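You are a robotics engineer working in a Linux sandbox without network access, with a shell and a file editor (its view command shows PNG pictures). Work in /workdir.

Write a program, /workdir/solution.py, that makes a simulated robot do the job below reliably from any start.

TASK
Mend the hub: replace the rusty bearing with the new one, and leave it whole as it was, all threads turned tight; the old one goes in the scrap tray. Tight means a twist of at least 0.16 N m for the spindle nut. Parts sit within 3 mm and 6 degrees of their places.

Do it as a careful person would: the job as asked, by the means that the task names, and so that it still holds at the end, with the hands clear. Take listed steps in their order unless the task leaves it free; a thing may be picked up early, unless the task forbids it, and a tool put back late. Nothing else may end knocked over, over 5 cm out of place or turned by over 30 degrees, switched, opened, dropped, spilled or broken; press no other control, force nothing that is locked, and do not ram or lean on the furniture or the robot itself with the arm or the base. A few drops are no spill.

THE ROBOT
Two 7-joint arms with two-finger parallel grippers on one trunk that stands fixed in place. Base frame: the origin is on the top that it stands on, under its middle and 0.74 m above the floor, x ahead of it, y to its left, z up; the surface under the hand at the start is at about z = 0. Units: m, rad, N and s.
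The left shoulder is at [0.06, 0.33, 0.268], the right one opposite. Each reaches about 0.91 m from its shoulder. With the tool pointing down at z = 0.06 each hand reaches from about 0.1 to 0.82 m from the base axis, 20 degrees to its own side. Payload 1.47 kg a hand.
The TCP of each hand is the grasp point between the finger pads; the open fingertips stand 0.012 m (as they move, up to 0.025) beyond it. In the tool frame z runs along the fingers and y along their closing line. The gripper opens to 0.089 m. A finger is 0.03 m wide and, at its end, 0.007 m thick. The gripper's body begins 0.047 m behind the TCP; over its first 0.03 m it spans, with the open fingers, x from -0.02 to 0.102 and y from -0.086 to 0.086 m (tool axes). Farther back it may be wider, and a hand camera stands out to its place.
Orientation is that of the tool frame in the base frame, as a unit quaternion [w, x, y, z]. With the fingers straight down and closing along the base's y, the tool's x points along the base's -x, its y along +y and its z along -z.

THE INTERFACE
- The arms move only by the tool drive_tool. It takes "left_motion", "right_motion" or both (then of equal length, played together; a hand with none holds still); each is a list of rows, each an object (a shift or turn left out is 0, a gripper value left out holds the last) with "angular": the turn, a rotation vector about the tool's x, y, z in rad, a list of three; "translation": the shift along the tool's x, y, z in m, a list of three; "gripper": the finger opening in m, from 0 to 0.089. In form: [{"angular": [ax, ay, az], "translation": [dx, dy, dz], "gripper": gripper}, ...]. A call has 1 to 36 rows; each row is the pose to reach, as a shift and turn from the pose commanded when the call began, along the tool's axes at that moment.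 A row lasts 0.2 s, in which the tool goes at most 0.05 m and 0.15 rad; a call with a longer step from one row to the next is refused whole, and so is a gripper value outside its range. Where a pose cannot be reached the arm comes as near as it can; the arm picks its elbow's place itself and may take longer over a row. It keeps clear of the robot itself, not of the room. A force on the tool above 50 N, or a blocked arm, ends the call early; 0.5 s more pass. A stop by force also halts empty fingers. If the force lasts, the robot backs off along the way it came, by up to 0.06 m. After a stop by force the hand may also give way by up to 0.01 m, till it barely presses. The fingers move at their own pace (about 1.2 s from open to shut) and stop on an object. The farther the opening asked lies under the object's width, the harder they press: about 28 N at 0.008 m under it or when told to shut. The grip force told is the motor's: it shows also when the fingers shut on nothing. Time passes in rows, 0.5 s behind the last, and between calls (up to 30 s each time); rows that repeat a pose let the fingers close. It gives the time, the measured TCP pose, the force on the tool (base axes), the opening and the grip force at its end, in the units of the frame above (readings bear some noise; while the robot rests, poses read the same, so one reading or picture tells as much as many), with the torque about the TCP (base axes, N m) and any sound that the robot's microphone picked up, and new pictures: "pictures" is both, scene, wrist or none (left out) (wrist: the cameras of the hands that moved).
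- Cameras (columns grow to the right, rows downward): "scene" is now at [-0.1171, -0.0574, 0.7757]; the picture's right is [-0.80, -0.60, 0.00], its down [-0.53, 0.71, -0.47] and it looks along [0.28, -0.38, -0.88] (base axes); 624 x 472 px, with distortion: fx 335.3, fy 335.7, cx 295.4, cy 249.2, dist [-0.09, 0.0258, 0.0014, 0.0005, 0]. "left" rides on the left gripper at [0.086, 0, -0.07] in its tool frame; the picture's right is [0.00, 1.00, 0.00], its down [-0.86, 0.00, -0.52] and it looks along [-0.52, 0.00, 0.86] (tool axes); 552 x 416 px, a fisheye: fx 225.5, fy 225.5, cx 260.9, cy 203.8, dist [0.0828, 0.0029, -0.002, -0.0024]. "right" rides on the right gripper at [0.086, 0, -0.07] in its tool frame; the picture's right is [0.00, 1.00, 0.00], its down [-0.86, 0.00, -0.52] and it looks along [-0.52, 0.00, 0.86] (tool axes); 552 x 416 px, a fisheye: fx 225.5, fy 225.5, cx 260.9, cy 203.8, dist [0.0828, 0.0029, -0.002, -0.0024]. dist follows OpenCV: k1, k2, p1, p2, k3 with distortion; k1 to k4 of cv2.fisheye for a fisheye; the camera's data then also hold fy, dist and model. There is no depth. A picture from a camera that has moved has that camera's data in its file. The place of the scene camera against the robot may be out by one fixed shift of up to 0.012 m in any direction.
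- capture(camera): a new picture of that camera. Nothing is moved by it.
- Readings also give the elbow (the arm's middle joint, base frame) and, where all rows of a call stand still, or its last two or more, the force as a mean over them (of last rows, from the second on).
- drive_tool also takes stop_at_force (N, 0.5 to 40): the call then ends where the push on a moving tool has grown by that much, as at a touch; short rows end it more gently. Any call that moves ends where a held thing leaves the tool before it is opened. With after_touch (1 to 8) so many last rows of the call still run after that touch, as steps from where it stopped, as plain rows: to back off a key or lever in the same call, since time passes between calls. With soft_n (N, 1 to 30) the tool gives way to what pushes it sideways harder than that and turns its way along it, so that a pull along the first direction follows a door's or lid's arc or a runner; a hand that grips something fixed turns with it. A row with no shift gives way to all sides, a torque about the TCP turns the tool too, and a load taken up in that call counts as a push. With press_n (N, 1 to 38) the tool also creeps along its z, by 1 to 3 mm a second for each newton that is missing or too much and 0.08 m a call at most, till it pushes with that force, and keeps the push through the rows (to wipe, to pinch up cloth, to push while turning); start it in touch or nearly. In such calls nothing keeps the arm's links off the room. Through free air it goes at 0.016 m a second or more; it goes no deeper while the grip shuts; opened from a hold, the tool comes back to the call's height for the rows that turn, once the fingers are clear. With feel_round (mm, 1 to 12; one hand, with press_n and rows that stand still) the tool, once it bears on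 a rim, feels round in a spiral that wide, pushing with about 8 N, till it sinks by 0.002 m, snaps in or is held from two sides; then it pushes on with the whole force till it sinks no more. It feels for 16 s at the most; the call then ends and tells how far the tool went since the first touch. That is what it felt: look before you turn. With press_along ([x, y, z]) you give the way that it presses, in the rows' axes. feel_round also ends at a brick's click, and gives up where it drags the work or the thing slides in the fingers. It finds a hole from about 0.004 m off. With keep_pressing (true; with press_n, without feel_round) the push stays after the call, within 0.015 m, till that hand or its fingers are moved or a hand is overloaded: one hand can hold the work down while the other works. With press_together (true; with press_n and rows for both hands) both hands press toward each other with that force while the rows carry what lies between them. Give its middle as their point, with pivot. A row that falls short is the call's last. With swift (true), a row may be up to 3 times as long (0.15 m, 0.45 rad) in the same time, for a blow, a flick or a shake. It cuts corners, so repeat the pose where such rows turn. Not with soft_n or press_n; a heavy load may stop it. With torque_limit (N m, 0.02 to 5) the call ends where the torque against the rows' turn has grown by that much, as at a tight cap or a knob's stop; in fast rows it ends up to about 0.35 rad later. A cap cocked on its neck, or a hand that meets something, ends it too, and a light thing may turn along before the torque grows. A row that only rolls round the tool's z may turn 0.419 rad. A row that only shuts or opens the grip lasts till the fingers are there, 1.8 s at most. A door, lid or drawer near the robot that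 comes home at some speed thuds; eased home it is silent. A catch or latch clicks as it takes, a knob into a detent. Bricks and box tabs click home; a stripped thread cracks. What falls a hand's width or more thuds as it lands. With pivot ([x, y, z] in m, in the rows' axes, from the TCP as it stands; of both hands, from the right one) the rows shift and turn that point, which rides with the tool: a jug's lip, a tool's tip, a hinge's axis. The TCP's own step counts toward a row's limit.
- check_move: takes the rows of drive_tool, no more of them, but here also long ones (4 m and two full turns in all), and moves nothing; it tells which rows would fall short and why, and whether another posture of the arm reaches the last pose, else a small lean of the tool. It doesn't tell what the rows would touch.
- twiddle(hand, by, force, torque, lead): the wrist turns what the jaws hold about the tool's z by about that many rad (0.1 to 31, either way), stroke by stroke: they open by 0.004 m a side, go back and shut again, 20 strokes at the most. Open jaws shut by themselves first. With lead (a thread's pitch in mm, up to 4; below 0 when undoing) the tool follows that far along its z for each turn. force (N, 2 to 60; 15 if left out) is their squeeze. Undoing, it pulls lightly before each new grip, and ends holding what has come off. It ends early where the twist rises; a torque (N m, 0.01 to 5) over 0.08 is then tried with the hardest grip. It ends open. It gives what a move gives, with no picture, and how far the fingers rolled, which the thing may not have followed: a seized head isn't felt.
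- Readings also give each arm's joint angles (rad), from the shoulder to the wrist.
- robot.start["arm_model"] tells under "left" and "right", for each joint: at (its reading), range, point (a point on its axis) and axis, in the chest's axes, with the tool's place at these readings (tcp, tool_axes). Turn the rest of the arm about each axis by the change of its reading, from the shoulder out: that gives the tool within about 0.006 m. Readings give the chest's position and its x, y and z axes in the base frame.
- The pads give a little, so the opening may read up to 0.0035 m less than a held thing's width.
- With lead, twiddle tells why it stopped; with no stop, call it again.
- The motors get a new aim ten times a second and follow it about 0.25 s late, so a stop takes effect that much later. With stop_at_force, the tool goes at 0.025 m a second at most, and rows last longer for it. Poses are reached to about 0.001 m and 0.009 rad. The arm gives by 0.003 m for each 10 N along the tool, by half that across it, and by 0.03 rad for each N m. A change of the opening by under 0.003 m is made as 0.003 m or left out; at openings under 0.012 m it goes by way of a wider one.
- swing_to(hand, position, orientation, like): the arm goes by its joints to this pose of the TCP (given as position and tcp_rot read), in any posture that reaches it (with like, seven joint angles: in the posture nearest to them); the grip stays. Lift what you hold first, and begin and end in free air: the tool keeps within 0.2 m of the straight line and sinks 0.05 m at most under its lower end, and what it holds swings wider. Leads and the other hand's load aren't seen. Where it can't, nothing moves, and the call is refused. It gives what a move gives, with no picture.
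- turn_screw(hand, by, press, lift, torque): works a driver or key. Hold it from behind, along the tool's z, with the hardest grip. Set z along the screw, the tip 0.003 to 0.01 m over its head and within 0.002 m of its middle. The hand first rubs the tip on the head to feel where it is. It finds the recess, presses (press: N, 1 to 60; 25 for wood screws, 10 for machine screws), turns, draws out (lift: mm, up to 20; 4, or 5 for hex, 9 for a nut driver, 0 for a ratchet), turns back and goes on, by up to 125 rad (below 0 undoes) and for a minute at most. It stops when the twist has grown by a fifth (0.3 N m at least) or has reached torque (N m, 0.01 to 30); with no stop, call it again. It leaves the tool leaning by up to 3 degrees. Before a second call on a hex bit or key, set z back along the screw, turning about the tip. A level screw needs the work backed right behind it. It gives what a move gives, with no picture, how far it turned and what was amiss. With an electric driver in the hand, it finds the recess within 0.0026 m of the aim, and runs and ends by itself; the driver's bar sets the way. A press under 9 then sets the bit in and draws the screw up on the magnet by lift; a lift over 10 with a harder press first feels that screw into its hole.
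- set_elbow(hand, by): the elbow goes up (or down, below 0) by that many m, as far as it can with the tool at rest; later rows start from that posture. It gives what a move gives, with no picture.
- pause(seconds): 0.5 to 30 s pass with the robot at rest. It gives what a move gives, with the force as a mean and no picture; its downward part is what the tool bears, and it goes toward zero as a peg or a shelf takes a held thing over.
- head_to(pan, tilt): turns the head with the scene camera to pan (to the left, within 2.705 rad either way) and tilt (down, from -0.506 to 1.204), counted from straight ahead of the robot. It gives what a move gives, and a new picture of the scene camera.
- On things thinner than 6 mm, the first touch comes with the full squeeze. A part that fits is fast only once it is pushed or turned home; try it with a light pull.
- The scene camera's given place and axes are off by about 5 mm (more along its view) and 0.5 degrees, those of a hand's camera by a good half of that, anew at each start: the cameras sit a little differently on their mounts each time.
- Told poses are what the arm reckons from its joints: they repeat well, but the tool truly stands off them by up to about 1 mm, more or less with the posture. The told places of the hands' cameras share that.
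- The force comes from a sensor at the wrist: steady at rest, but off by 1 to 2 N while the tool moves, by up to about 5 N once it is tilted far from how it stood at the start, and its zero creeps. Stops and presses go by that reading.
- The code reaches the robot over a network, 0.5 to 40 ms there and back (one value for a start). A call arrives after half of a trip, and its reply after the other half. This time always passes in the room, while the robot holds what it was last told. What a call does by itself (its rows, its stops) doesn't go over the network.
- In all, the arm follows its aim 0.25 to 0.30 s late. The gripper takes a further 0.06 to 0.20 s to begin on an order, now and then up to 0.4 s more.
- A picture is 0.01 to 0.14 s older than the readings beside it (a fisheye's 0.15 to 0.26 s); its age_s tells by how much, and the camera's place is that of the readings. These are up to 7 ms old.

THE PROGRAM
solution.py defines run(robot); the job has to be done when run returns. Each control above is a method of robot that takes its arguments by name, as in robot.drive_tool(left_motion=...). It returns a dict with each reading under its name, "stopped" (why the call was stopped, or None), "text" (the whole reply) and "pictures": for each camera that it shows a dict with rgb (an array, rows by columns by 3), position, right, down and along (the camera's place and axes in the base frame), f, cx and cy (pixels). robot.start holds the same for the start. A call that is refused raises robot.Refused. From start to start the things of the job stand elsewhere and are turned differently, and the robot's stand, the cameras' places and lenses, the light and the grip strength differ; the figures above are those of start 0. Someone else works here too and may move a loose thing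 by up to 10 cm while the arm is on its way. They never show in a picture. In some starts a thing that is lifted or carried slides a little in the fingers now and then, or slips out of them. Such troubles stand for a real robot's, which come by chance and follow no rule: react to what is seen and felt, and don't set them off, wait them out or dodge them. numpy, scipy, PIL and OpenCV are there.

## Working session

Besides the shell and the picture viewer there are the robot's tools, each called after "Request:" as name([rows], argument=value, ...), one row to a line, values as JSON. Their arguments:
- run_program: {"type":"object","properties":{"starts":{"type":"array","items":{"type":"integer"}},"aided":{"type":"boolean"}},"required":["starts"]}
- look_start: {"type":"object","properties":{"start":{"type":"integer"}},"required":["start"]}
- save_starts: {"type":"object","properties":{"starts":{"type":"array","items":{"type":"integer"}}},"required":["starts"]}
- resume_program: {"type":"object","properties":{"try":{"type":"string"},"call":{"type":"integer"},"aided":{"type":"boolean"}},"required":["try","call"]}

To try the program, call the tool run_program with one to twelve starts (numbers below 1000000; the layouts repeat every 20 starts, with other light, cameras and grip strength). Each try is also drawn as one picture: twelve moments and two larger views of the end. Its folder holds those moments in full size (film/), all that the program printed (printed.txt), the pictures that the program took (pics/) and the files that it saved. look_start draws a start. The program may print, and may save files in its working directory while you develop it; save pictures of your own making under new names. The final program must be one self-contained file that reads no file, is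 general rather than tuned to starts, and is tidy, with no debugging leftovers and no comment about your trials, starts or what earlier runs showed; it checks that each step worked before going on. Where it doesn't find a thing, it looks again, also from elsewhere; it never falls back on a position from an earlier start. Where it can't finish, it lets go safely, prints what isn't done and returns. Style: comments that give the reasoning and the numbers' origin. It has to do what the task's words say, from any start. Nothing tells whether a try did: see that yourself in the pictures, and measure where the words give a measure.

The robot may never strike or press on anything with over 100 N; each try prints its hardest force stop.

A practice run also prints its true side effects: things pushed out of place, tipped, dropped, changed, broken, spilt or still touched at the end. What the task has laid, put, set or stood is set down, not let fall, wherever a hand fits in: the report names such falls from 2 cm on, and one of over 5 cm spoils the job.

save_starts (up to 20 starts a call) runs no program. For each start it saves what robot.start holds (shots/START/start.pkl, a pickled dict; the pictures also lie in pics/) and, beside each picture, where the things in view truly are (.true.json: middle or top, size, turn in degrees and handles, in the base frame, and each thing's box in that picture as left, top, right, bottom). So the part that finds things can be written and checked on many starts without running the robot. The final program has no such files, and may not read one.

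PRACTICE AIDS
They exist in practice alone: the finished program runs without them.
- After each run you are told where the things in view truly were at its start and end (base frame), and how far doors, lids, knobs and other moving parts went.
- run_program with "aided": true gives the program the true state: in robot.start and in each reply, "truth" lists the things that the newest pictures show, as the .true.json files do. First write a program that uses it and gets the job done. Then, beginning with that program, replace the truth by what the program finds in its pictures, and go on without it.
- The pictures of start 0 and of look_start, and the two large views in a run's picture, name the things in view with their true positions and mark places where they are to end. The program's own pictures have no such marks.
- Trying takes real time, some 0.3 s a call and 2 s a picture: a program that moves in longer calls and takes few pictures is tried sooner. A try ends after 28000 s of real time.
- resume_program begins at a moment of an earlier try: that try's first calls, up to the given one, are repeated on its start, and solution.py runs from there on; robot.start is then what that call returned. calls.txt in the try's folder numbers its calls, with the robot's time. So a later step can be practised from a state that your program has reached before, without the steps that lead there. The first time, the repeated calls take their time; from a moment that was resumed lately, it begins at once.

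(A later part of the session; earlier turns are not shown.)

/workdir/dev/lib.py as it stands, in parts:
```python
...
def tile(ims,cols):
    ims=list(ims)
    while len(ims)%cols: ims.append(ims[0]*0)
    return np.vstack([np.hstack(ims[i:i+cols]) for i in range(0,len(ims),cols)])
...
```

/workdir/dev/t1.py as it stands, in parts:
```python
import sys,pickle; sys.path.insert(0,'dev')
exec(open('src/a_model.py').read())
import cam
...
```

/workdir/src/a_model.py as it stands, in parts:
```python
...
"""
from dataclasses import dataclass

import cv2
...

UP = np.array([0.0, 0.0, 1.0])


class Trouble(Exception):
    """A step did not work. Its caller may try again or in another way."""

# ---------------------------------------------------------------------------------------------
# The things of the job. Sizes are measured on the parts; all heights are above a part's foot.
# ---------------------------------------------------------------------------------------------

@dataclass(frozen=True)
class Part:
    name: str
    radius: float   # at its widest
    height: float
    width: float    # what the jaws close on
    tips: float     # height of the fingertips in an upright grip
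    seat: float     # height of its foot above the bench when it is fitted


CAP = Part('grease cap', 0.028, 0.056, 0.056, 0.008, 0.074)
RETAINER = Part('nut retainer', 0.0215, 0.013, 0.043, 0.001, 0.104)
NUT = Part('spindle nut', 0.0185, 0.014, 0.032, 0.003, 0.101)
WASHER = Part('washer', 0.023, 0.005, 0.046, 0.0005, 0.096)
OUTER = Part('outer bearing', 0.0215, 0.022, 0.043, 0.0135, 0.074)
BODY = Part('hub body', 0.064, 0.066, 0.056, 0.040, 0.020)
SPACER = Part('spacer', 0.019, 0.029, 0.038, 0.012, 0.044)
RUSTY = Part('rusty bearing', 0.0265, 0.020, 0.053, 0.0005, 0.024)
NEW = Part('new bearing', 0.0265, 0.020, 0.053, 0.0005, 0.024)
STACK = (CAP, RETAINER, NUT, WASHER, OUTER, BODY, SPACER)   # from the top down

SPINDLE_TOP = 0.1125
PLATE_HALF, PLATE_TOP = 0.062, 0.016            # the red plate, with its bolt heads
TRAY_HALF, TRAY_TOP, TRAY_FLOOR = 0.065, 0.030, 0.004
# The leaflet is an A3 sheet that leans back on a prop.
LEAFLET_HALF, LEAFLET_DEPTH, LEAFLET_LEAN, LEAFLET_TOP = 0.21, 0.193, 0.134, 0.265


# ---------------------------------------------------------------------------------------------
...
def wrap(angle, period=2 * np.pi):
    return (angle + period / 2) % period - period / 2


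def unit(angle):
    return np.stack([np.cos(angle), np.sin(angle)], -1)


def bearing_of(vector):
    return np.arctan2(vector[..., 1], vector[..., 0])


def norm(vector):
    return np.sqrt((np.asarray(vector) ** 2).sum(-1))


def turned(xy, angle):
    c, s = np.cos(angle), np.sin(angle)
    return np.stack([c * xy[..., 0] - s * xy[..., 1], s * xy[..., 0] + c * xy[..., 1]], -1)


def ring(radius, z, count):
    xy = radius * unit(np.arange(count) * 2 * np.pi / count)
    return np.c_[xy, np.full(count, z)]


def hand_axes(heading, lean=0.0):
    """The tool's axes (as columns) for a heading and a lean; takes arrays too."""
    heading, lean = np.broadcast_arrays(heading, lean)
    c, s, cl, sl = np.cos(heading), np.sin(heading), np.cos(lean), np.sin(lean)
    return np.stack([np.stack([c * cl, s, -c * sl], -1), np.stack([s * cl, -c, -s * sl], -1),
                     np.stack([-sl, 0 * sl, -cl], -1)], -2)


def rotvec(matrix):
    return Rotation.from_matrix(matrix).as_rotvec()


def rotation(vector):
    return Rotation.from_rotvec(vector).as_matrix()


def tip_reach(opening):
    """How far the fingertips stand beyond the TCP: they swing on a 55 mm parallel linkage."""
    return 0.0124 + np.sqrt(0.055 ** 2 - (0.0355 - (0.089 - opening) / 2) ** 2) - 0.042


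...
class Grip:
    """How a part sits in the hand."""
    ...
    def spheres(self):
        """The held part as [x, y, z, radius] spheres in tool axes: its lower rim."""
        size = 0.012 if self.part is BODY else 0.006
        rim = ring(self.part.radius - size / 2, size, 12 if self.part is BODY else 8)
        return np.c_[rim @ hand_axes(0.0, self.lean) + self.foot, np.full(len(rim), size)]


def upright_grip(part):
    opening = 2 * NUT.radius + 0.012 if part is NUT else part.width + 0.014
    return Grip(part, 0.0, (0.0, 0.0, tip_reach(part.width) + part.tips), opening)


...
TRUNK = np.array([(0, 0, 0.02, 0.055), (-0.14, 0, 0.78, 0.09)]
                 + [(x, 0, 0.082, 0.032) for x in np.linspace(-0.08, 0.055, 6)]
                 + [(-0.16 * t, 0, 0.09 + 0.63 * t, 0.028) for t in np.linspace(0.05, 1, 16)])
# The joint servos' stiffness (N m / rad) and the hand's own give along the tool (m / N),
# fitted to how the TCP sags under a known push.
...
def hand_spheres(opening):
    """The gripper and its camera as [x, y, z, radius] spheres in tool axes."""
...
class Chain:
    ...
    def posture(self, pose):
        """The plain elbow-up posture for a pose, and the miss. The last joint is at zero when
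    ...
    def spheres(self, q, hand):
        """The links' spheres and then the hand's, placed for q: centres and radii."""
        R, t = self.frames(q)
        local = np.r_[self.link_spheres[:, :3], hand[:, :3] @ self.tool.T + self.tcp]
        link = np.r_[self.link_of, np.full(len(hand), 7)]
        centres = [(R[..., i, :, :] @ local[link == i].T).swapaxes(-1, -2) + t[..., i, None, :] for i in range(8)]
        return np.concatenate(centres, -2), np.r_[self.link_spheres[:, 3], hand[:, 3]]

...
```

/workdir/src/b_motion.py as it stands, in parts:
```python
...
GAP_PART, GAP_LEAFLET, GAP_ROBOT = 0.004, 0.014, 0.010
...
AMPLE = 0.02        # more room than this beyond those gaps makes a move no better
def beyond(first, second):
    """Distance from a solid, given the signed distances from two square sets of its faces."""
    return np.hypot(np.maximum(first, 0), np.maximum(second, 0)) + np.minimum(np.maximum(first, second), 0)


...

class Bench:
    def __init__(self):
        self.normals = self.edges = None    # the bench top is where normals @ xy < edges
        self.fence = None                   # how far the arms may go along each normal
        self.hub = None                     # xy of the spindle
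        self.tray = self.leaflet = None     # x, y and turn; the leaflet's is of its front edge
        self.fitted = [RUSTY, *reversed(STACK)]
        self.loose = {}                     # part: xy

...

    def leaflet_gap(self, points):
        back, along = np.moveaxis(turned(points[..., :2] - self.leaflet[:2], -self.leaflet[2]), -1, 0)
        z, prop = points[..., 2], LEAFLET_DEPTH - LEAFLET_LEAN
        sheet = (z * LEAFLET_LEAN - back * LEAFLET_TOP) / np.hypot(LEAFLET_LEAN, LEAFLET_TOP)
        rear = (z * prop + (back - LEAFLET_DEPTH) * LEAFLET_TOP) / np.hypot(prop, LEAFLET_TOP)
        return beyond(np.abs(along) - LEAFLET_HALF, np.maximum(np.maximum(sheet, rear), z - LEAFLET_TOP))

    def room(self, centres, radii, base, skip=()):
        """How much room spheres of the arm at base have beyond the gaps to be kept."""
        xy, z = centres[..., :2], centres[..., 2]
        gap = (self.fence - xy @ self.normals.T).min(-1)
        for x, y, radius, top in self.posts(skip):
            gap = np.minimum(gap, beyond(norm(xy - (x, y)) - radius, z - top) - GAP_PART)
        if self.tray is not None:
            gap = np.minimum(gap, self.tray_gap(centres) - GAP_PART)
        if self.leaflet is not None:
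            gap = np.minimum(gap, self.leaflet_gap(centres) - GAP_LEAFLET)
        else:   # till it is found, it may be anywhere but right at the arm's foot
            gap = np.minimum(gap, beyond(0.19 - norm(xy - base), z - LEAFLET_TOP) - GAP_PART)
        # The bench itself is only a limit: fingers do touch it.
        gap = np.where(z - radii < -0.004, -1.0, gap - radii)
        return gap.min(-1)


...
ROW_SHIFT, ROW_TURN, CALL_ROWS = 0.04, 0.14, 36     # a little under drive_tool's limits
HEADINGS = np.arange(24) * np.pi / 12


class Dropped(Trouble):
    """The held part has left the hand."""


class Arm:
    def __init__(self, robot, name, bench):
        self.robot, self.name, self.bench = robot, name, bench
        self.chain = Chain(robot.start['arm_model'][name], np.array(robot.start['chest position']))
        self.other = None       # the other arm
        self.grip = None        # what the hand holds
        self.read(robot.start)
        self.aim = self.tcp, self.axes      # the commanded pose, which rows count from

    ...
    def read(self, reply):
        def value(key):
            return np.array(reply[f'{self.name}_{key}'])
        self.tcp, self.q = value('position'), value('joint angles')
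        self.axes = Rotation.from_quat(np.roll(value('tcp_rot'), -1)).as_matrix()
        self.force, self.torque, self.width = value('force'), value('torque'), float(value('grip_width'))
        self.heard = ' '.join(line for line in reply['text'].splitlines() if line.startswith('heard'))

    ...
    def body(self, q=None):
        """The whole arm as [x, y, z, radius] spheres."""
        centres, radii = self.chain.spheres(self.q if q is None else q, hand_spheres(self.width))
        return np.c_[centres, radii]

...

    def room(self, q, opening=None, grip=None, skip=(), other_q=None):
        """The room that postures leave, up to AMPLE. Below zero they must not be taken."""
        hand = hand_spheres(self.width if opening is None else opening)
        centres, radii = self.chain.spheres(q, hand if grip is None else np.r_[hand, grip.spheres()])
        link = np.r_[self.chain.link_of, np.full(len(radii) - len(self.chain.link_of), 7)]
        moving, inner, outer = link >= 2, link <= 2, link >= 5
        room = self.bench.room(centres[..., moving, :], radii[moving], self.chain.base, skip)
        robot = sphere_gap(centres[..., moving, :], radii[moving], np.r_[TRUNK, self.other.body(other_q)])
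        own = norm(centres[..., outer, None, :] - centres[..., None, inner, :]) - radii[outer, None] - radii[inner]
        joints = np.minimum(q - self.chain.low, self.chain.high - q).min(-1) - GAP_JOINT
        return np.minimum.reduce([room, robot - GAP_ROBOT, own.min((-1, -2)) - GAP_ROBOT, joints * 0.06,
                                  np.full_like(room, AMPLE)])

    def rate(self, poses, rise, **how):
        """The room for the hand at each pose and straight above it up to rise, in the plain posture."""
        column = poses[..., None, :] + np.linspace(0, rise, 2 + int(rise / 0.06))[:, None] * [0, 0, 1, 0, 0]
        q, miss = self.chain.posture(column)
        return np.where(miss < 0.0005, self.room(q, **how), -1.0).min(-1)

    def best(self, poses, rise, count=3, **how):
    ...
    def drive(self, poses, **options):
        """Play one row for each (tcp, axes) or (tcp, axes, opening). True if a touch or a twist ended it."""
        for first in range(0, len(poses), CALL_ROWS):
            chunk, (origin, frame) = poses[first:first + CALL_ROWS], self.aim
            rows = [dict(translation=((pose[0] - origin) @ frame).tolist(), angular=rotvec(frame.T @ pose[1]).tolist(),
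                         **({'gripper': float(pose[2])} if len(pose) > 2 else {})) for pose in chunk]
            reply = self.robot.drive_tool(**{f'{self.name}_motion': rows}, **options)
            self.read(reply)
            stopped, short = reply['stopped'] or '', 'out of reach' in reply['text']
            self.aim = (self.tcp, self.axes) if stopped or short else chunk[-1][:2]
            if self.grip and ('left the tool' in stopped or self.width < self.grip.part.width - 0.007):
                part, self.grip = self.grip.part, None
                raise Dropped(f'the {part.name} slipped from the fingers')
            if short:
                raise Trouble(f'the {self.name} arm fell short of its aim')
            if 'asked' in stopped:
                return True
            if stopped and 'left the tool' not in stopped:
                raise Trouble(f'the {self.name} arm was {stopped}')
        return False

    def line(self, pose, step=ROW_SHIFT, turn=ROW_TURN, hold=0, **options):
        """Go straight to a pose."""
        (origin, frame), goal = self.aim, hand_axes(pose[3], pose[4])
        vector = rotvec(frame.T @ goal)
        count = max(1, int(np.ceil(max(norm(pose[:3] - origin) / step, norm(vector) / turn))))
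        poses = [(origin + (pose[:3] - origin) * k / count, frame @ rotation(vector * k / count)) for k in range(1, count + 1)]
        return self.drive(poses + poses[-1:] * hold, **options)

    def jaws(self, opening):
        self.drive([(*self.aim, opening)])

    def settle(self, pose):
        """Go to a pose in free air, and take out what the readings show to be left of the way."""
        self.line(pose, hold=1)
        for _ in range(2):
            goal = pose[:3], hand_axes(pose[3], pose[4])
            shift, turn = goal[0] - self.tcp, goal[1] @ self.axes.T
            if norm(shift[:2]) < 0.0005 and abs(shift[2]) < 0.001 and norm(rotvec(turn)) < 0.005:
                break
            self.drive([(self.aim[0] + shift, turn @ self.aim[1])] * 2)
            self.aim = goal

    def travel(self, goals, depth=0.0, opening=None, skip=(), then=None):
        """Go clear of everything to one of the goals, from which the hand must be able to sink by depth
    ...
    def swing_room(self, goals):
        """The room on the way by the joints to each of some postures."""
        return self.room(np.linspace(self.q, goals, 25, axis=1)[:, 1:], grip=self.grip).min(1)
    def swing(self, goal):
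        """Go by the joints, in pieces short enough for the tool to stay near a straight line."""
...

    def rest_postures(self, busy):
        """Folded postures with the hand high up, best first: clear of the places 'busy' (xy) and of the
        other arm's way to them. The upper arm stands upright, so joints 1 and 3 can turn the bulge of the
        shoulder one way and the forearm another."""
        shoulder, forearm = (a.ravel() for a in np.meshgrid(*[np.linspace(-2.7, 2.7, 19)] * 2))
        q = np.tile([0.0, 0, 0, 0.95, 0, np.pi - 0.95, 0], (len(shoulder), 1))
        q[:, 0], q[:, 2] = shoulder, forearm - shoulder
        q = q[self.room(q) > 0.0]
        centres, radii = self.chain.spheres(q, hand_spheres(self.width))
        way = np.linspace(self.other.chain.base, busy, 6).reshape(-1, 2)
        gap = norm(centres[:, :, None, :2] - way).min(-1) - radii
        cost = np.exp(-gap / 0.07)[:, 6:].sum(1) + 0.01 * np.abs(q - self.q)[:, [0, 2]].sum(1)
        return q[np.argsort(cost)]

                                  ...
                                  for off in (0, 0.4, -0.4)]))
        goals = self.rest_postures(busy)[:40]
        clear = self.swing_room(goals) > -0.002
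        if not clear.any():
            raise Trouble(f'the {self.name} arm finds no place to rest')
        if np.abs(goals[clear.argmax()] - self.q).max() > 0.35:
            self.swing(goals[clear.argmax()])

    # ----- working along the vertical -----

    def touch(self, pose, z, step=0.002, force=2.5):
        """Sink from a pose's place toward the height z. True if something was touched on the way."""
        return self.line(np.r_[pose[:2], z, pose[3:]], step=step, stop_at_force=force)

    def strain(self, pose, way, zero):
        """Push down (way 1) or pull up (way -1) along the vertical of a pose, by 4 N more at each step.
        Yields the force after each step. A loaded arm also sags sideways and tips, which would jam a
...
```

View /workdir/pics/m1.png

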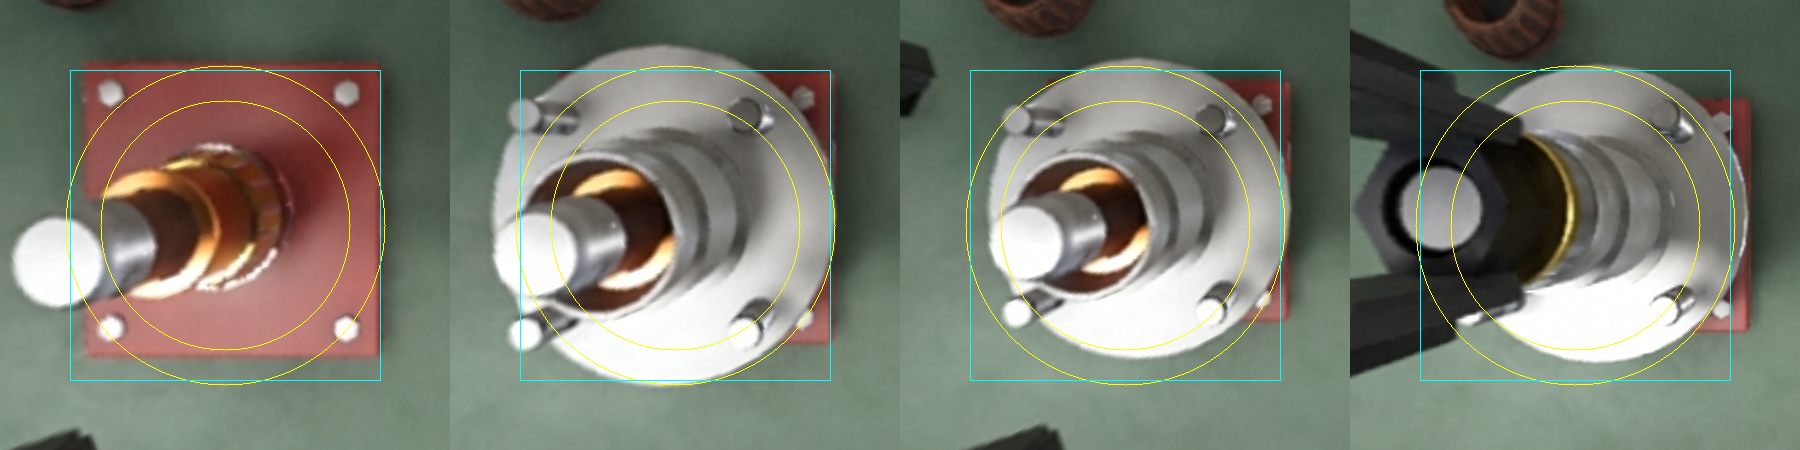

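```bash
cd /workdir && python3 - <<'EOF'
s=open('src/a_model.py').read()
a=s.index("@dataclass(frozen=True)\nclass Part"); b=s.index("SPINDLE_TOP =")
s=s[:a]+'''@dataclass(frozen=True)
class Part:
    name: str
    radius: float   # at its widest
    height: float
    width: float    # what the jaws close on
    tips: float     # height of the fingertips in a grip
    seat: float     # height of its foot above the bench when it is fitted
    fold: int = 0   # how many headings suit the jaws: on the nut's flats, between the studs; 0 for any

    def headings(self, spin):
        """The headings to grip it with, given one that suits."""
        return spin + np.arange(self.fold) * 2 * np.pi / self.fold if self.fold else HEADINGS


CAP = Part('grease cap', 0.028, 0.056, 0.056, 0.008, 0.074)
RETAINER = Part('nut retainer', 0.0215, 0.013, 0.043, 0.001, 0.104)
NUT = Part('spindle nut', 0.0185, 0.014, 0.032, 0.003, 0.101, fold=6)
WASHER = Part('washer', 0.023, 0.005, 0.046, 0.0008, 0.096)
OUTER = Part('outer bearing', 0.0215, 0.022, 0.043, 0.0135, 0.074)
BODY = Part('hub body', 0.064, 0.066, 0.056, 0.040, 0.020, fold=4)
SPACER = Part('spacer', 0.019, 0.029, 0.038, 0.012, 0.044)
# An inner bearing is a cone that can be held only by the 3.5 mm rib at its foot.
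RUSTY = Part('rusty bearing', 0.0265, 0.020, 0.053, 0.0008, 0.024)
NEW = Part('new bearing', 0.0265, 0.020, 0.053, 0.0008, 0.024)
STACK = (CAP, RETAINER, NUT, WASHER, OUTER, BODY, SPACER)   # from the top down

'''+s[b:]
s=s.replace("UP = np.array([0.0, 0.0, 1.0])\n","UP = np.array([0.0, 0.0, 1.0])\nHEADINGS = np.arange(24) * np.pi / 12\n")
s=s.replace("from dataclasses import dataclass\n","import re\nfrom dataclasses import dataclass, replace\n")
s=s.replace("PLATE_HALF, PLATE_TOP = 0.062, 0.016            # the red plate, with its bolt heads","PITCH = 0.00175\nPLATE_HALF, PLATE_TOP = 0.060, 0.016            # the red plate, with its bolt heads")
a=s.index("def upright_grip"); b=s.index("# ---------------------------------------------------------------------------------------------\n# The robot's shape")
s=s[:a]+'''def grip_on(part, lean=0.0):
    """The grip on a part that stands on something flat. Leaning fingers reach lowest with one corner,
    15 mm from their middle; the part is set where the 3 mm of pad above that corner are widest."""
    opening = 2 * NUT.radius + 0.012 if part is NUT else part.width + (0.010 if lean else 0.014)
    if not lean:
        return Grip(part, 0.0, (0.0, 0.0, tip_reach(part.width) + part.tips), opening)
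    from_corner = [0.0014 * (np.tan(lean) - 1 / np.tan(lean)), 0, -part.tips] @ hand_axes(0.0, lean)
    return Grip(part, lean, tuple(from_corner + [0.015, 0, tip_reach(part.width)]), opening)


# The inner bearing sits 9 cm under the spindle's end, deeper than the palm (7 cm) lets an upright
# hand go. Leaning toward the camera side lets the spindle pass the palm's thin side.
RUSTY_GRIP = Grip(RUSTY, 0.62, (0.006, 0.0, 0.0205), 0.068)
NEW_GRIP = grip_on(NEW, 0.68)


def lifted(pose, rise):
    return pose + np.multiply.outer(rise, [0, 0, 1, 0, 0])


'''+s[b:]
open('src/a_model.py','w').write(s)

s=open('src/b_motion.py').read()
a=s.index("class Bench:"); b=s.index("    def leaflet_gap")
s=s[:a]+'''def square_gap(points, xy, turn):
    """How far points lie from a square's middle, measured square to its sides."""
    return np.abs(turned(points[..., :2] - xy, -turn)).max(-1)


class Bench:
    def __init__(self):
        self.normals = self.edges = None    # the bench top is where normals @ xy < edges
        self.fence = None                   # how far the arms may go along each normal
        self.hub = self.plate = None        # xy of the spindle, and the turn of its plate
        self.tray = self.leaflet = None     # x, y and turn; the leaflet's is of its front edge
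        self.fitted = [RUSTY, *reversed(STACK)]
        self.loose = {}                     # part: xy
        self.spin = {}                      # part: a heading that suits the jaws

    def inside(self, xy):
        return (self.edges - xy @ self.normals.T).min(-1)

'''+s[b:]
a=s.index("    def room(self, centres"); b=s.index("# ---------------------------------------------------------------------------------------------\n# Moving an arm")
s=s[:a]+'''    def gap(self, points, skip=()):
        """How far points are from the things on the bench, less the gaps to be kept."""
        xy, z = points[..., :2], points[..., 2]
        gap = self.leaflet_gap(points) - GAP_LEAFLET
        posts = [(at, p.radius, p.height + TRAY_FLOOR) for p, at in self.loose.items() if p not in skip]
        if self.hub is not None and 'hub' not in skip:
            posts += [(self.hub, 0.016, SPINDLE_TOP)] + [(self.hub, p.radius, p.seat + p.height) for p in self.fitted]
            gap = np.minimum(gap, beyond(square_gap(xy, self.hub, self.plate) - PLATE_HALF, z - PLATE_TOP) - GAP_PART)
        for at, radius, top in posts:
            gap = np.minimum(gap, beyond(norm(xy - at) - radius, z - top) - GAP_PART)
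        if self.tray is not None:
            wall = np.abs(square_gap(xy, self.tray[:2], self.tray[2]) - (TRAY_HALF - 0.0035)) - 0.0035
            gap = np.minimum(gap, beyond(wall, z - TRAY_TOP) - GAP_PART)
        return gap

    def room(self, centres, radii, skip=()):
        """How much room each posture's spheres have."""
        gap = np.minimum(self.gap(centres, skip), (self.fence - centres[..., :2] @ self.normals.T).min(-1))
        # The bench top is only a limit: fingers do touch it.
        return np.where(centres[..., 2] - radii < -0.004, -1.0, gap - radii).min(-1)

    def floor_gap(self, xy, skip=()):
        """How far places on the bench top are from its edges and from all that stands on it."""
        points = np.concatenate([xy, np.zeros(xy.shape[:-1] + (1,))], -1)
        gaps = [self.gap(points, skip), self.inside(xy) - 0.01, norm(xy[..., None, :] - FEET).min(-1) - FOOT_RADIUS]
        if self.tray is not None:
            gaps.append(square_gap(xy, self.tray[:2], self.tray[2]) - TRAY_HALF)
        return np.minimum.reduce(gaps)


'''+s[b:]
s=s.replace("HEADINGS = np.arange(24) * np.pi / 12\n","")
s=s.replace("self.bench.room(centres[..., moving, :], radii[moving], self.chain.base, skip)","self.bench.room(centres[..., moving, :], radii[moving], skip)")
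s=s.replace("""        self.grip = None        # what the hand holds
""","""        self.grip = None        # what the hand holds
        self.rests = None       # postures in which it is out of the other's way, best first
""")
s=s.replace("""    def room(self, q, opening=None, grip=None, skip=(), other_q=None):
        \"\"\"The room that postures leave, up to AMPLE. Below zero they must not be taken.\"\"\"
""","""    def room(self, q, opening=None, grip=None, skip=(), others=None):
        \"\"\"The room that postures leave, up to AMPLE. Below zero they must not be taken.\"\"\"
        others = self.other.body() if others is None else others
""")
s=s.replace("np.r_[TRUNK, self.other.body(other_q)]","np.r_[TRUNK, others]")
s=s.replace('''        """The room for the hand at each pose and straight above it up to rise, in the plain posture."""
        column = poses[..., None, :] + np.linspace(0, rise, 2 + int(rise / 0.06))[:, None] * [0, 0, 1, 0, 0]
        q, miss = self.chain.posture(column)
        return np.where(miss < 0.0005, self.room(q, **how), -1.0).min(-1)
''','''        """The room for the hand at each pose and straight above it up to rise, with the other arm at rest."""
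        q, miss = self.chain.posture(lifted(poses[..., None, :], np.linspace(0, rise, 2 + int(rise / 0.045))))
        room = self.room(q, others=self.other.body(self.other.rests[0]), **how)
        return np.where(miss < 0.0005, room, -1.0).min(-1)
''')
a=s.index("        for first in range(0, len(poses), CALL_ROWS):"); b=s.index("    def line(")
s=s[:a]+'''        while poses:
            chunk, (origin, frame) = poses[:CALL_ROWS], self.aim
            rows = [dict(translation=((pose[0] - origin) @ frame).tolist(), angular=rotvec(frame.T @ pose[1]).tolist(),
                         **({'gripper': float(pose[2])} if len(pose) > 2 else {})) for pose in chunk]
            reply = self.robot.drive_tool(**{f'{self.name}_motion': rows}, **options)
            self.read(reply)
            stopped, short = reply['stopped'] or '', 'out of reach' in reply['text']
            self.aim = (self.tcp, self.axes) if stopped or short else chunk[-1][:2]
            if self.grip and self.width < self.grip.part.width - 0.007:
                part, self.grip = self.grip.part, None
                raise Dropped(part)
            if short:
                raise Trouble(f'the {self.name} arm fell short of its aim')
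            if 'asked' in stopped:
                return True
            if 'left the tool' in stopped:
                # It is also said when bare fingertips come off something that they pressed on.
                if self.grip:
                    part, self.grip = self.grip.part, None
                    raise Dropped(part)
                self.line_to(*chunk[-1][:2], **options)
            elif stopped:
                raise Trouble(f'the {self.name} arm was {stopped}')
            poses = poses[CALL_ROWS:]
        return False

'''+s[b:]
a=s.index("    def line("); b=s.index("    def jaws(")
s=s[:a]+'''    def line_to(self, tcp, axes, step=ROW_SHIFT, turn=ROW_TURN, hold=0, **options):
        origin, frame = self.aim
        vector = rotvec(frame.T @ axes)
        count = max(1, int(np.ceil(max(norm(tcp - origin) / step, norm(vector) / turn))))
        poses = [(origin + (tcp - origin) * t, frame @ rotation(vector * t)) for t in np.arange(1, count + 1) / count]
        return self.drive(poses + poses[-1:] * hold, **options)

    def line(self, pose, **options):
        """Go straight to a pose."""
        return self.line_to(pose[:3], hand_axes(pose[3], pose[4]), **options)

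'''+s[b:]
s=s.replace('''    def settle(self, pose):''','''    def close(self, grip):
        """Close the jaws with their full force, and check that they are on the part."""
        self.jaws(grip.part.width - 0.012)
        # The pads' give takes up to 3.5 mm off the reading.
        if not -0.0035 < self.width - grip.part.width < 0.0015:
            width = self.width
            self.jaws(grip.opening)
            raise Trouble(f'the jaws closed to {width:.4f} m, which is not the {grip.part.name}')
        self.grip = grip

    def release(self):
        opening, self.grip = self.grip.opening, None
        self.jaws(opening)

    def settle(self, pose):''')
s=s.replace('''class Dropped(Trouble):
    """The held part has left the hand."""
''','''class Dropped(Trouble):
    def __init__(self, part):
        super().__init__(f'the {part.name} slipped from the fingers')
        self.part = part
''')
a=s.index("    def rest_postures"); b=s.index("    # ----- working along the vertical")
s=s[:a]+'''    def choose_rests(self, busy):
        """Rank folded postures with the hand high up by how clear they keep of the other arm's way to
        the places 'busy'. The upper arm stands upright, so joints 1 and 3 can turn the bulge of the
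        shoulder one way and the forearm another."""
        shoulder, forearm = (a.ravel() for a in np.meshgrid(*[np.linspace(-2.7, 2.7, 19)] * 2))
        q = np.tile([0.0, 0, 0, 0.95, 0, np.pi - 0.95, 0], (len(shoulder), 1))
        q[:, 0], q[:, 2] = shoulder, forearm - shoulder
        q = q[self.room(q, others=TRUNK) > 0.005]
        if not len(q):
            raise Trouble(f'the {self.name} arm has no place to rest')
        centres, radii = self.chain.spheres(q, hand_spheres(self.width))
        way = np.linspace(self.other.chain.base, busy, 6).reshape(-1, 2)
        gap = norm(centres[:, :, None, :2] - way).min(-1) - radii
        cost = np.exp(-gap / 0.07)[:, 6:].sum(1) + 0.01 * np.abs(q - self.q)[:, [0, 2]].sum(1)
        self.rests = q[np.argsort(cost)[:40]]

    def rest(self):
        """Get out of the other arm's way."""
        if self.tcp[2] < 0.36:
            bearing = bearing_of(self.tcp[:2] - self.chain.base)
            self.travel(np.array([[*(self.chain.base + 0.38 * unit(bearing + off)), 0.42, bearing + off, 0]
                                  for off in (0, 0.4, -0.4)]))
        clear = self.swing_room(self.rests) > -0.002
        if not clear.any():
            raise Trouble(f'the {self.name} arm finds no way to a place of rest')
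        if np.abs(self.rests[clear.argmax()] - self.q).max() > 0.1:
            self.swing(self.rests[clear.argmax()])

'''+s[b:]
a=s.index("    def touch(self")
s=s[:a]+'''    def touch(self, pose, rise, step=0.002, force=2.5):
        """Go slowly to a pose lifted by rise. True if something was touched on the way."""
        return self.line(lifted(pose, rise), step=step, stop_at_force=force)

    def strain(self, pose, way, zero):
        """Push down (way 1) or pull up (way -1) along the vertical of a pose, by 4 N more at each step,
        and yield the force after each. A loaded arm also sags sideways and tips, which would jam a close
        fit: that much is asked for the other way, and the hand gives way to what side force is left."""
        give, xy, z = self.chain.give(self.q), pose[:2], self.aim[0][2]
        while True:
            load = self.force - zero
            ahead = load[2] + 2.5 * way if abs(load[2]) > 1.5 else 0.0
            xy = np.clip(xy + 0.0001 * load[:2], pose[:2] - 0.003, pose[:2] + 0.003)
            z -= 4.0 * way * give[2]
            self.drive([(np.r_[xy - give[:2] * ahead, z], rotation(-give[3:] * ahead) @ hand_axes(pose[3], pose[4]))] * 2)
            yield way * (self.force[2] - zero[2])

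    def ease(self, pose):
        """Take the load off after strain(), staying where the hand has got to."""
        self.line(np.r_[self.tcp, pose[3:]], step=0.01)
'''
open('src/b_motion.py','w').write(s)
s=open('src/a_model.py').read()
s=s.replace("# The joint servos'","FEET, FOOT_RADIUS = np.array([(0.06, 0.33), (0.06, -0.33), (0.0, 0.0)]), 0.08  # where the robot stands\n# The joint servos'")
open('src/a_model.py','w').write(s)
EOF
cat > src/e_job.py <<'EOF'


# ---------------------------------------------------------------------------------------------
# The job
# ---------------------------------------------------------------------------------------------

LOOK_HEIGHT = 0.085     # of the fingertips for a look at a loose part: above the tallest one
HOVER = 0.008           # of a part's foot above the spindle's end
STROKE = 2 * np.pi / 3  # of the wrist on the nut: two flats on
FORCE_LIMIT = 40.0      # push fits take up to 35 N; the robot stops at 50 N
TWIST = 0.26            # the 0.16 N m asked for, and enough more to cover the sensor's noise and creep
# Where to try a part next when it catches on an edge of the spindle.
RETRIES = np.r_[np.zeros((2, 2)), ring(0.0013, 0, 4)[:, :2], turned(ring(0.0025, 0, 6)[:, :2], 0.4)]


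class Job:
    def __init__(self, robot):
        self.bench = Bench()
        self.arms = [Arm(robot, name, self.bench) for name in ('left', 'right')]
        self.arms[0].other, self.arms[1].other = self.arms[::-1]
        self.eyes = Eyes(robot, self.arms, self.bench)
        self.worker = self.active = None    # the arm that works on the hub, and the one now in use
        self.home = None                    # the worker's heading over the hub
        self.studs = None                   # a heading between the wheel studs as they stood at first
        self.kept = {}                      # part: the spot kept free for it
        self.lanes = np.zeros((0, 4))       # spheres kept free for a leaning hand
        self.scrapped = False

    # ----- choosing arms, grips and places -----

    def use(self, arm):
        if arm is not self.active:
            arm.other.rest()
            self.active = arm
        return arm

    def choose_worker(self):
        """The arm and heading with the most room for both the hub body and the strokes on the nut."""
        bench, choices = self.bench, []
        for arm in self.arms:
            arm.choose_rests(np.array([bench.hub, bench.tray[:2], *bench.loose.values()]))
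        for arm in self.arms:
            away = bench.hub - arm.chain.base
            for heading in BODY.headings(bench.plate):
                strokes = heading + np.linspace(-0.8, 0.8, 9) * STROKE
                room = min(self.room_at_hub(arm, grip_on(BODY), heading), self.room_at_hub(arm, grip_on(NUT), strokes).min())
                # Of equal ones: the last joint near its middle, and the hub near the middle of the reach.
                strain = abs(wrap(heading - bearing_of(away))) + 5 * abs(norm(away) - 0.47)
                choices.append((room - 0.001 * strain, room, arm, heading))
        _, room, self.worker, self.home = max(choices, key=lambda choice: choice[0])
        if room < 0:
            raise Trouble('neither arm has room to work on the hub')

    def room_at_hub(self, arm, grip, headings):
        poses = grip.pose(self.bench.hub, grip.part.seat, headings)
        return arm.rate(poses, self.clearing(grip.part), opening=grip.opening, skip=('hub',))

    @staticmethod
    def clearing(part):
        """How far a part must rise from its seat to be clear of the hub."""
        return (RETAINER.seat + RETAINER.height if part is CAP else SPINDLE_TOP) + HOVER - part.seat

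    def room_on_bench(self, arm, grip, xy, headings=HEADINGS):
        """The room to take or leave a part at places xy, for each heading."""
        xy = np.asarray(xy)[..., None, :]
        poses = grip.pose(xy, self.drop(grip), np.broadcast_to(headings, xy.shape[:-2] + headings.shape))
        return arm.rate(poses, LOOK_HEIGHT - grip.part.tips, opening=grip.opening, skip=(grip.part,))

    @staticmethod
    def drop(grip):
        """How high a held part's foot still is when the fingers meet the bench."""
        corner = np.array([0.015 * np.sign(grip.lean), 0, tip_reach(grip.part.width)])
        return max(0.0, (hand_axes(0.0, grip.lean) @ (grip.foot - corner))[2])

    def choose_spot(self, part, uses):
        """A free spot near the hub at which each (arm, grip) of 'uses' has room."""
        bench = self.bench
        span = np.arange(-0.7, 0.7, 0.015)
        xy = bench.hub + np.stack(np.meshgrid(span, span), -1).reshape(-1, 2)
        for arm, _ in uses:
            xy = xy[np.abs(norm(xy - arm.chain.base) - 0.5) < 0.32]
        taken = np.r_[self.lanes[:, [0, 1, 3]], np.reshape([(*at, p.radius + 0.01) for p, at in self.kept.items() if p is not part], (-1, 3))]
        gap = np.minimum(bench.floor_gap(xy, skip=(part,)), (norm(xy[:, None] - taken[:, :2]) - taken[:, 2]).min(1, initial=1)) - part.radius
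        # Short carries are good, but 5 cm of free bench around a part is better.
        cost = norm(xy - bench.hub) - 5 * np.minimum(gap, 0.05)
        spots = xy[np.argsort(cost)][np.sort(cost[np.argsort(cost)]) < 9]
        spots = spots[gap[np.argsort(cost)] > 0.008]
        best, best_room = None, 0.0
        for first in range(0, min(len(spots), 1500), 20):
            batch = spots[first:first + 20]
            room = np.full(len(batch), AMPLE)
            for arm, grip in uses:
                hopeful = room > best_room
                if hopeful.any():
                    # The second best heading counts, so that the part may end a little off the spot.
                    rooms = np.sort(self.room_on_bench(arm, grip, batch[hopeful], HEADINGS[::2]), -1)[:, -2]
                    room[hopeful] = np.minimum(room[hopeful], rooms)
            i = np.minimum(room, 0.012).argmax()
            if room[i] > best_room + 0.001:
                best, best_room = batch[i], room[i]
            if best_room > 0.012 - 0.00002 * first:
                break
        if best is None:
            raise Trouble(f'there is no free spot for the {part.name}')
        return best

    def ways_to_take(self, part):
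        """The arms and grips that have room at a loose part, the best first."""
        ways = []
        for arm in self.arms:
            for lean in (0.0, 0.35, NEW_GRIP.lean):
                grip = grip_on(part, lean)
                room = self.room_on_bench(arm, grip, self.bench.loose[part], part.headings(self.bench.spin.get(part))).max()
                ways.append((min(room, 0.008) - 0.002 * bool(lean) - 0.002 * (arm is not self.worker), room, arm, grip))
        return [(arm, grip) for _, room, arm, grip in sorted(ways, key=lambda way: -way[0]) if room >= 0]

    def keep_room(self):
        """Before the bench fills up, keep free what the exchange of the bearings and the hub body need."""
        bench, arm = self.bench, self.worker
        fitted, bench.fitted = bench.fitted, []
        try:
            self.keep_lane(NEW_GRIP, bench.hub, NEW.seat, self.room_at_hub(arm, NEW_GRIP, HEADINGS))
            room = self.room_on_bench(arm, NEW_GRIP, bench.loose[NEW])
            self.keep_lane(NEW_GRIP, bench.loose[NEW], 0.0, room)
            uses = [(arm.other, grip_on(RUSTY))] * (not self.tray_poses(arm, RUSTY_GRIP)[1].max() > 0)
            if room.max() < 0.002:
                uses += self.ways_to_take(NEW)[:1]
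            if uses:
                spot = self.kept[NEW] = self.choose_spot(NEW, [(arm, NEW_GRIP)] + uses)
                self.keep_lane(NEW_GRIP, spot, 0.0, self.room_on_bench(arm, NEW_GRIP, spot))
        finally:
            bench.fitted = fitted
        self.kept[BODY] = self.choose_spot(BODY, [(arm, grip_on(BODY))])

    def keep_lane(self, grip, xy, foot_z, rooms):
        pose = grip.pose(xy, foot_z, HEADINGS[(rooms + 0.1 * (np.roll(rooms, 1) + np.roll(rooms, -1)).clip(-0.01)).argmax()])
        hand = hand_spheres(grip.opening)
        hand = np.c_[hand[:, :3] @ hand_axes(pose[3], pose[4]).T + pose[:3], hand[:, 3]]
        self.lanes = np.r_[self.lanes, hand[hand[:, 2] - hand[:, 3] < BODY.height + 0.01]]

    # ----- on the bench -----

    def pick(self, arm, grip):
        """Take a loose part. It is looked for first, as someone may have moved it."""
        part, bench = grip.part, self.bench
        rise = LOOK_HEIGHT - part.tips
        self.use(arm)
        for _ in range(4):
            expected = bench.loose[part]
            poses = arm.best(grip.pose(expected, 0.0, part.headings(bench.spin.get(part))), rise, opening=grip.opening, skip=(part,))
            heading = arm.travel(lifted(poses, rise), depth=rise, opening=grip.opening, skip=(part,))[3]
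            self.eyes.locate(arm, part)
            turn = wrap(bench.spin[part] - heading, 2 * np.pi / part.fold) if part.fold else 0.0
            if norm(bench.loose[part] - expected) < 0.008 and abs(turn) < 0.15:
                break
        else:
            raise Trouble(f'the {part.name} does not stay where it is seen')
        pose = grip.pose(bench.loose[part], 0.0, heading + turn)
        arm.settle(lifted(pose, part.height - part.tips + 0.006))
        if arm.touch(pose, 0.005, step=0.004, force=3):
            arm.line(lifted(pose, rise))
            raise Trouble(f'the fingers met something beside the {part.name}')
        if part.tips < 0.002:
            # Too thin to trust the told height: feel for the bench. The tips reach farther as they close.
            if arm.touch(pose, -0.008, step=0.001, force=2):
                pose[2] = arm.tcp[2] + part.tips + (tip_reach(part.width) - tip_reach(arm.width)) * np.cos(grip.lean)
        arm.line(pose, step=0.004, hold=1)
        try:
            arm.close(grip)
            del bench.loose[part]
        finally:
            arm.line(lifted(pose, 0.02), step=0.01)

    def fetch(self, arm, grip):
        """Get a loose part into a grip, first moving it if that grip has no room where it lies."""
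        part = grip.part
        if self.room_on_bench(arm, grip, self.bench.loose[part], part.headings(self.bench.spin.get(part))).max() < 0.001:
            ways = self.ways_to_take(part)
            if not ways:
                raise Trouble(f'no hand has room at the {part.name}')
            if ways[0] != (arm, grip):
                self.pick(*ways[0])
                self.park(ways[0][0], then=(arm, grip))
        self.pick(arm, grip)

    def set_down(self, arm, pose):
        """Lower the held part from 15 mm above a pose till it stands, let go and lift the hand off."""
        part = arm.grip.part
        arm.line(lifted(pose, 0.015), step=0.01, hold=1)
        if not arm.touch(pose, -0.008, step=0.0015):
            raise Trouble(f'the {part.name} finds nothing to stand on')
        arm.release()
        self.bench.loose[part], self.bench.spin[part] = arm.grip_foot(), pose[3]

    def park(self, arm, then=None):
        """Set the held part down on a free spot, where the (arm, grip) 'then' can take it again."""
        grip, part = arm.grip, arm.grip.part
        uses = [(arm, grip)] + [then] * bool(then)
        spot = self.kept.get(NEW if part is RUSTY else part)
        if (spot is None or self.bench.floor_gap(spot) < part.radius
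                or min(self.room_on_bench(*use, spot).max() for use in uses) < 0.002):
            spot = self.choose_spot(NEW if part is RUSTY else part, uses)
        poses = arm.best(grip.pose(spot, self.drop(grip), HEADINGS), LOOK_HEIGHT, opening=grip.opening)
        pose = lifted(arm.travel(lifted(poses, 0.04), depth=0.04, opening=grip.opening), -0.04)
        self.set_down(arm, pose)

    # ----- the scrap tray -----

    def tray_poses(self, arm, grip):
        """Poses that hold a part just over the tray's floor, and their room. A part held upright may also
        go in a little tilted, which shifts the wrist by up to 8 cm when the tray is too near or too far."""
        tray, poses = self.bench.tray, []
        for tilt in (0.0,) if grip.lean else (0.0, 0.16, 0.32):
            tilted = replace(grip, lean=grip.lean + tilt)
            foot_z = TRAY_FLOOR + max(self.drop(tilted), grip.part.radius * np.sin(tilt))
            for shift in (0.0, 0.018) if grip.lean else (0.0,):
                # A leaning hand has its camera low in front, so it may stand off toward that side.
                poses.append(tilted.pose(tray[:2] + shift * unit(HEADINGS + tray[2]), foot_z, HEADINGS + tray[2]))
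        poses = np.concatenate(poses)
        return poses, arm.rate(poses, 0.06, opening=grip.opening, skip=(grip.part,)) - 0.01 * (poses[:, 4] - grip.lean)

    def scrap(self):
        """Bring the rusty bearing from the spindle into the tray, by way of the bench if need be."""
        if RUSTY in self.bench.fitted:
            self.take_off(RUSTY)
        for _ in range(4):
            arm = next((arm for arm in self.arms if arm.grip), None)
            if arm is None or self.tray_poses(arm, arm.grip)[1].max() < 0:
                taker = max(self.arms, key=lambda arm: self.tray_poses(arm, grip_on(RUSTY))[1].max())
                if arm:
                    self.park(arm, then=(taker, grip_on(RUSTY)))
                self.fetch(taker, grip_on(RUSTY))
                arm = taker
            poses, room = self.tray_poses(arm, arm.grip)
            if room.max() < 0:
                raise Trouble('no hand has room in the tray')
            poses = poses[np.argsort(-room)[:3]][np.sort(-room)[:3] <= 0]
            expected = self.bench.tray
            pose = lifted(arm.travel(lifted(poses, 0.09), depth=0.09, opening=arm.grip.opening), -0.09)
            self.eyes.locate_tray(arm)
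            if norm(self.bench.tray[:2] - expected[:2]) < 0.007:
                self.set_down(arm, pose)
                arm.line(lifted(pose, 0.09))
                self.eyes.locate(arm, RUSTY)
                if square_gap(self.bench.loose[RUSTY], self.bench.tray[:2], self.bench.tray[2]) < TRAY_HALF - RUSTY.radius:
                    self.scrapped = True
                    return
        raise Trouble('the rusty bearing is not in the tray')

    # ----- on the spindle -----

    def over_spindle(self, grip, rise):
        """Bring the worker's hand over the hub. Gives the heading that it has there."""
        arm, part = self.use(self.worker), grip.part
        home = self.home + wrap(self.studs - self.home, np.pi / 2) * (part is BODY)
        poses = grip.pose(self.bench.hub, part.seat, HEADINGS if grip.lean else [home])
        poses = arm.best(poses, rise, opening=grip.opening, skip=('hub',))
        return arm.travel(lifted(poses, rise), depth=rise, opening=grip.opening, skip=('hub',))[3]

    def take_off(self, part):
        """Take the top part off the spindle, and hold it above."""
        arm, bench = self.worker, self.bench
        grip = RUSTY_GRIP if part is RUSTY else grip_on(part)
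        rise = max(self.clearing(part), 0.04)
        heading = self.over_spindle(grip, rise)
        self.eyes.check_top(arm, part)
        if part is NUT:
            heading += wrap(bench.spin[NUT] - heading + STROKE / 2, np.pi / 3) - STROKE / 2
        pose = grip.pose(bench.hub, part.seat, heading)
        arm.settle(lifted(pose, rise))
        zero = arm.force
        if arm.touch(pose, 0.0, step=0.005, force=4):
            arm.line(lifted(pose, rise))
            raise Trouble(f'the fingers met something beside the {part.name}')
        arm.close(grip)
        if part is NUT:
            pose = self.unscrew(pose, zero)
        self.draw_off(pose, zero)
        bench.fitted.remove(part)

    def draw_off(self, pose, zero):
        arm, part = self.worker, self.worker.grip.part
        weight = 6.5 if part is BODY else 1.0
        for rise, step in (0.012, 0.0015), (self.clearing(part), 0.004):
            while arm.tcp[2] < pose[2] + rise - 0.002 and arm.touch(pose, rise, step, force=weight + 4):
                start = arm.tcp[2]
                for pull in arm.strain(pose, -1, zero):
                    if pull > FORCE_LIMIT:
                        arm.ease(pose)
                        arm.release()
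                        raise Trouble(f'the {part.name} is stuck')
                    if pull < weight + 2 and arm.tcp[2] > start + 0.003:
                        break

    def stroke(self, pose, turn, **options):
        """Turn the held nut from a pose, following its thread. Gives the pose reached and whether the twist stopped it."""
        end = pose + [0, 0, PITCH * turn / (2 * np.pi), turn, 0]
        stopped = self.worker.line(end, hold=1, **options)
        if stopped:
            end = pose + (end - pose) * wrap(self.worker.pose[3] - pose[3]) / turn
        return end, stopped

    def regrip(self, pose, turn):
        """Let go of the nut, turn the hand back and grip again."""
        arm, grip = self.worker, self.worker.grip
        arm.release()
        pose = pose + [0, 0, 0, turn, 0]
        arm.line(pose, hold=1)
        arm.close(grip)
        return pose

    def unscrew(self, pose, zero):
        """Undo the held nut till a light pull lifts it. Gives its seat's pose for the heading reached."""
        arm, seat_z = self.worker, pose[2]
        for strokes in range(1, 22):
            pose, blocked = self.stroke(pose, STROKE, torque_limit=1.0)
            if blocked:
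                arm.release()
                raise Trouble('the nut does not turn')
            # The thread is about four turns long, so pulling is of no use before the third.
            if strokes >= 9:
                arm.line(lifted(pose, 0.003), hold=2)
                if zero[2] - arm.force[2] < 2.5:
                    return np.r_[pose[:2], seat_z, pose[3:]]
                arm.line(pose)
            pose = self.regrip(pose, -STROKE)
        arm.release()
        raise Trouble('the nut does not come off')

    def put_on(self):
        """Fit the part that the worker holds."""
        arm, bench, part = self.worker, self.bench, self.worker.grip.part
        rise = self.clearing(part)
        heading = self.over_spindle(arm.grip, rise + 0.004)
        if part is NUT:
            heading += STROKE / 2
        for shift in RETRIES:
            self.eyes.check_grip(arm)
            pose = arm.grip.pose(bench.hub + shift, part.seat, heading)
            arm.settle(lifted(pose, rise))
            zero = arm.force
            if self.slide_on(pose, zero):
                break
            arm.ease(pose)
            self.draw_off(pose, zero)
        else:
            raise Trouble(f'the {part.name} does not go onto the spindle')
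        if part is NUT:
            self.screw_on(np.r_[pose[:2], arm.tcp[2] - 0.001, pose[3:]], pose[2])
        arm.release()
        bench.fitted.append(part)
        arm.line(np.r_[arm.tcp[:2], pose[2] + max(rise, 0.04), arm.pose[3:]], step=0.015)

    def slide_on(self, pose, zero):
        """Lower the held part as far as it goes in the fingers. True if that is far enough."""
        arm, part = self.worker, self.worker.grip.part
        # The nut comes to rest on its thread, the snap fits on their beads.
        rest = {NUT: 0.007, RETAINER: 0.001, CAP: 0.001}.get(part, 0.0) + 0.0025
        while arm.touch(pose, -0.005):
            above = arm.tcp[2] - pose[2]
            if above < rest:
                return True
            if part.seat + above > SPINDLE_TOP - 0.002 or part in (NUT, RETAINER):
                return False
            # The outer bearing is a sliding fit; the others need no more than a nudge past a shoulder.
            for push in arm.strain(pose, 1, zero):
                left = arm.tcp[2] - pose[2]
                if left < -0.0005 or push > (22 if part is OUTER else 8):
                    arm.ease(pose)
                    return left < (0.015 if part is OUTER else rest)
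                if push < 1.5 and left < above - 0.002:
                    break
        raise Trouble(f'the {part.name} finds no seat')

    def screw_on(self, pose, seat_z):
        """Run the held nut down its thread and tighten it."""
        arm, turns = self.worker, 0.0
        zero = arm.torque[2]
        for _ in range(24):
            # Slow rows, as the stop comes late and the seat is stiff (1.5 N m / rad).
            end, seated = self.stroke(pose, -STROKE, turn=0.085, torque_limit=0.12)
            turns += (pose[3] - end[3]) / (2 * np.pi)
            pose = np.r_[end[:2], max(end[2], seat_z), end[3:]]
            if seated or arm.torque[2] - zero > 0.12:
                for _ in range(25):
                    if arm.torque[2] - zero > TWIST:
                        return
                    pose = pose - [0, 0, 0, 0.02, 0]
                    arm.line(pose, hold=2)
            pose = self.regrip(pose, STROKE * np.round((self.home + STROKE / 2 - pose[3]) / STROKE * 2) / 2)
        raise Trouble('the nut does not get tight')

    def press_home(self, part):
        """Press a fitted part down with the ends of the fingers."""
        arm = self.worker
        # At 18 mm the fingers' links stand straight, so the push does not spread them.
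        opening = {CAP: 0.0, RETAINER: 0.018, OUTER: 0.028}[part]
        pose = np.array([*self.bench.hub, part.seat + part.height + tip_reach(opening), self.home, 0])
        clear = max(0.012, SPINDLE_TOP + 0.006 - part.seat - part.height)
        arm.line(lifted(pose, clear + 0.015))
        arm.jaws(opening)
        arm.settle(lifted(pose, clear))
        zero, home = arm.force, False
        if arm.touch(pose, -0.004):
            for push in arm.strain(pose, 1, zero):
                home = arm.tcp[2] - pose[2] < 0.0005 if part is OUTER else 'snap' in arm.heard
                if home or push > FORCE_LIMIT:
                    break
            arm.ease(pose)
        left = arm.tcp[2] - pose[2]
        arm.line(lifted(pose, clear + 0.015), step=0.015)
        if not home or abs(left) > 0.003:
            raise Trouble(f'the {part.name} is not home')

    # ----- the steps -----

    def prepare(self):
        self.eyes.survey()
        self.choose_worker()
        self.use(self.worker)
        self.eyes.locate_hub(self.worker, self.home)
        self.studs = self.bench.spin[BODY]
        self.home += wrap(self.studs - self.home, np.pi / 2)
        self.keep_room()

    def strip(self, part):
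        if part in self.bench.fitted:
            self.take_off(part)
        if self.worker.grip:
            self.park(self.worker)

    def refit(self, part):
        if part not in self.bench.fitted:
            if not self.worker.grip:
                self.fetch(self.worker, NEW_GRIP if part is NEW else grip_on(part))
            self.put_on()
        if part in (OUTER, RETAINER, CAP):
            self.press_home(part)

    def steps(self):
        yield 'find the hub, the new bearing and the tray', self.prepare, ()
        for part in STACK:
            yield f'take off the {part.name}', self.strip, (part,)
        yield 'put the rusty bearing in the tray', self.scrap, ()
        for part in NEW, *reversed(STACK):
            yield f'fit the {part.name}', self.refit, (part,)
        yield 'take the hands away', lambda: self.worker.rest(), ()

    def attempt(self, step, arguments):
        for tries_left in range(3, -1, -1):
            try:
                return step(*arguments)
            except Trouble as trouble:
                if not tries_left:
                    raise
                print(f'Trying again: {trouble}.')
                self.recover(trouble)

    def recover(self, trouble):
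        raise trouble


def run(robot):
    job = Job(robot)
    steps = list(job.steps())
    for done, (_, step, arguments) in enumerate(steps):
        try:
            job.attempt(step, arguments)
        except (Trouble, robot.Refused) as trouble:
            print(f'Giving up: {trouble}. Not done: ' + '; '.join(name for name, *_ in steps[done:]) + '.')
            return
    print('The hub is mended.')
EOF
python3 - <<'EOF'
s=open('/workdir/src/e_job.py').read()
s=s.replace("""        spots = xy[np.argsort(cost)][np.sort(cost[np.argsort(cost)]) < 9]
        spots = spots[gap[np.argsort(cost)] > 0.008]
""","""        spots = xy[gap > 0.008][np.argsort(cost[gap > 0.008])]
""")
s=s.replace("""        part = arm.grip.part
        arm.line(lifted(pose, 0.015), step=0.01, hold=1)
        if not arm.touch(pose, -0.008, step=0.0015):
            raise Trouble(f'the {part.name} finds nothing to stand on')
        arm.release()
        self.bench.loose[part], self.bench.spin[part] = arm.grip_foot(), pose[3]
""","""        grip, part = arm.grip, arm.grip.part
        arm.line(lifted(pose, 0.015), step=0.01, hold=1)
        if not arm.touch(pose, -0.008, step=0.0015):
            raise Trouble(f'the {part.name} finds nothing to stand on')
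        self.bench.loose[part], self.bench.spin[part] = (arm.tcp + arm.axes @ grip.foot)[:2], pose[3]
        arm.release()
        arm.line(lifted(pose, part.height - part.tips + 0.012), step=0.02)
""")
open('/workdir/src/e_job.py','w').write(s)
EOF
```

```text
(no output)
```

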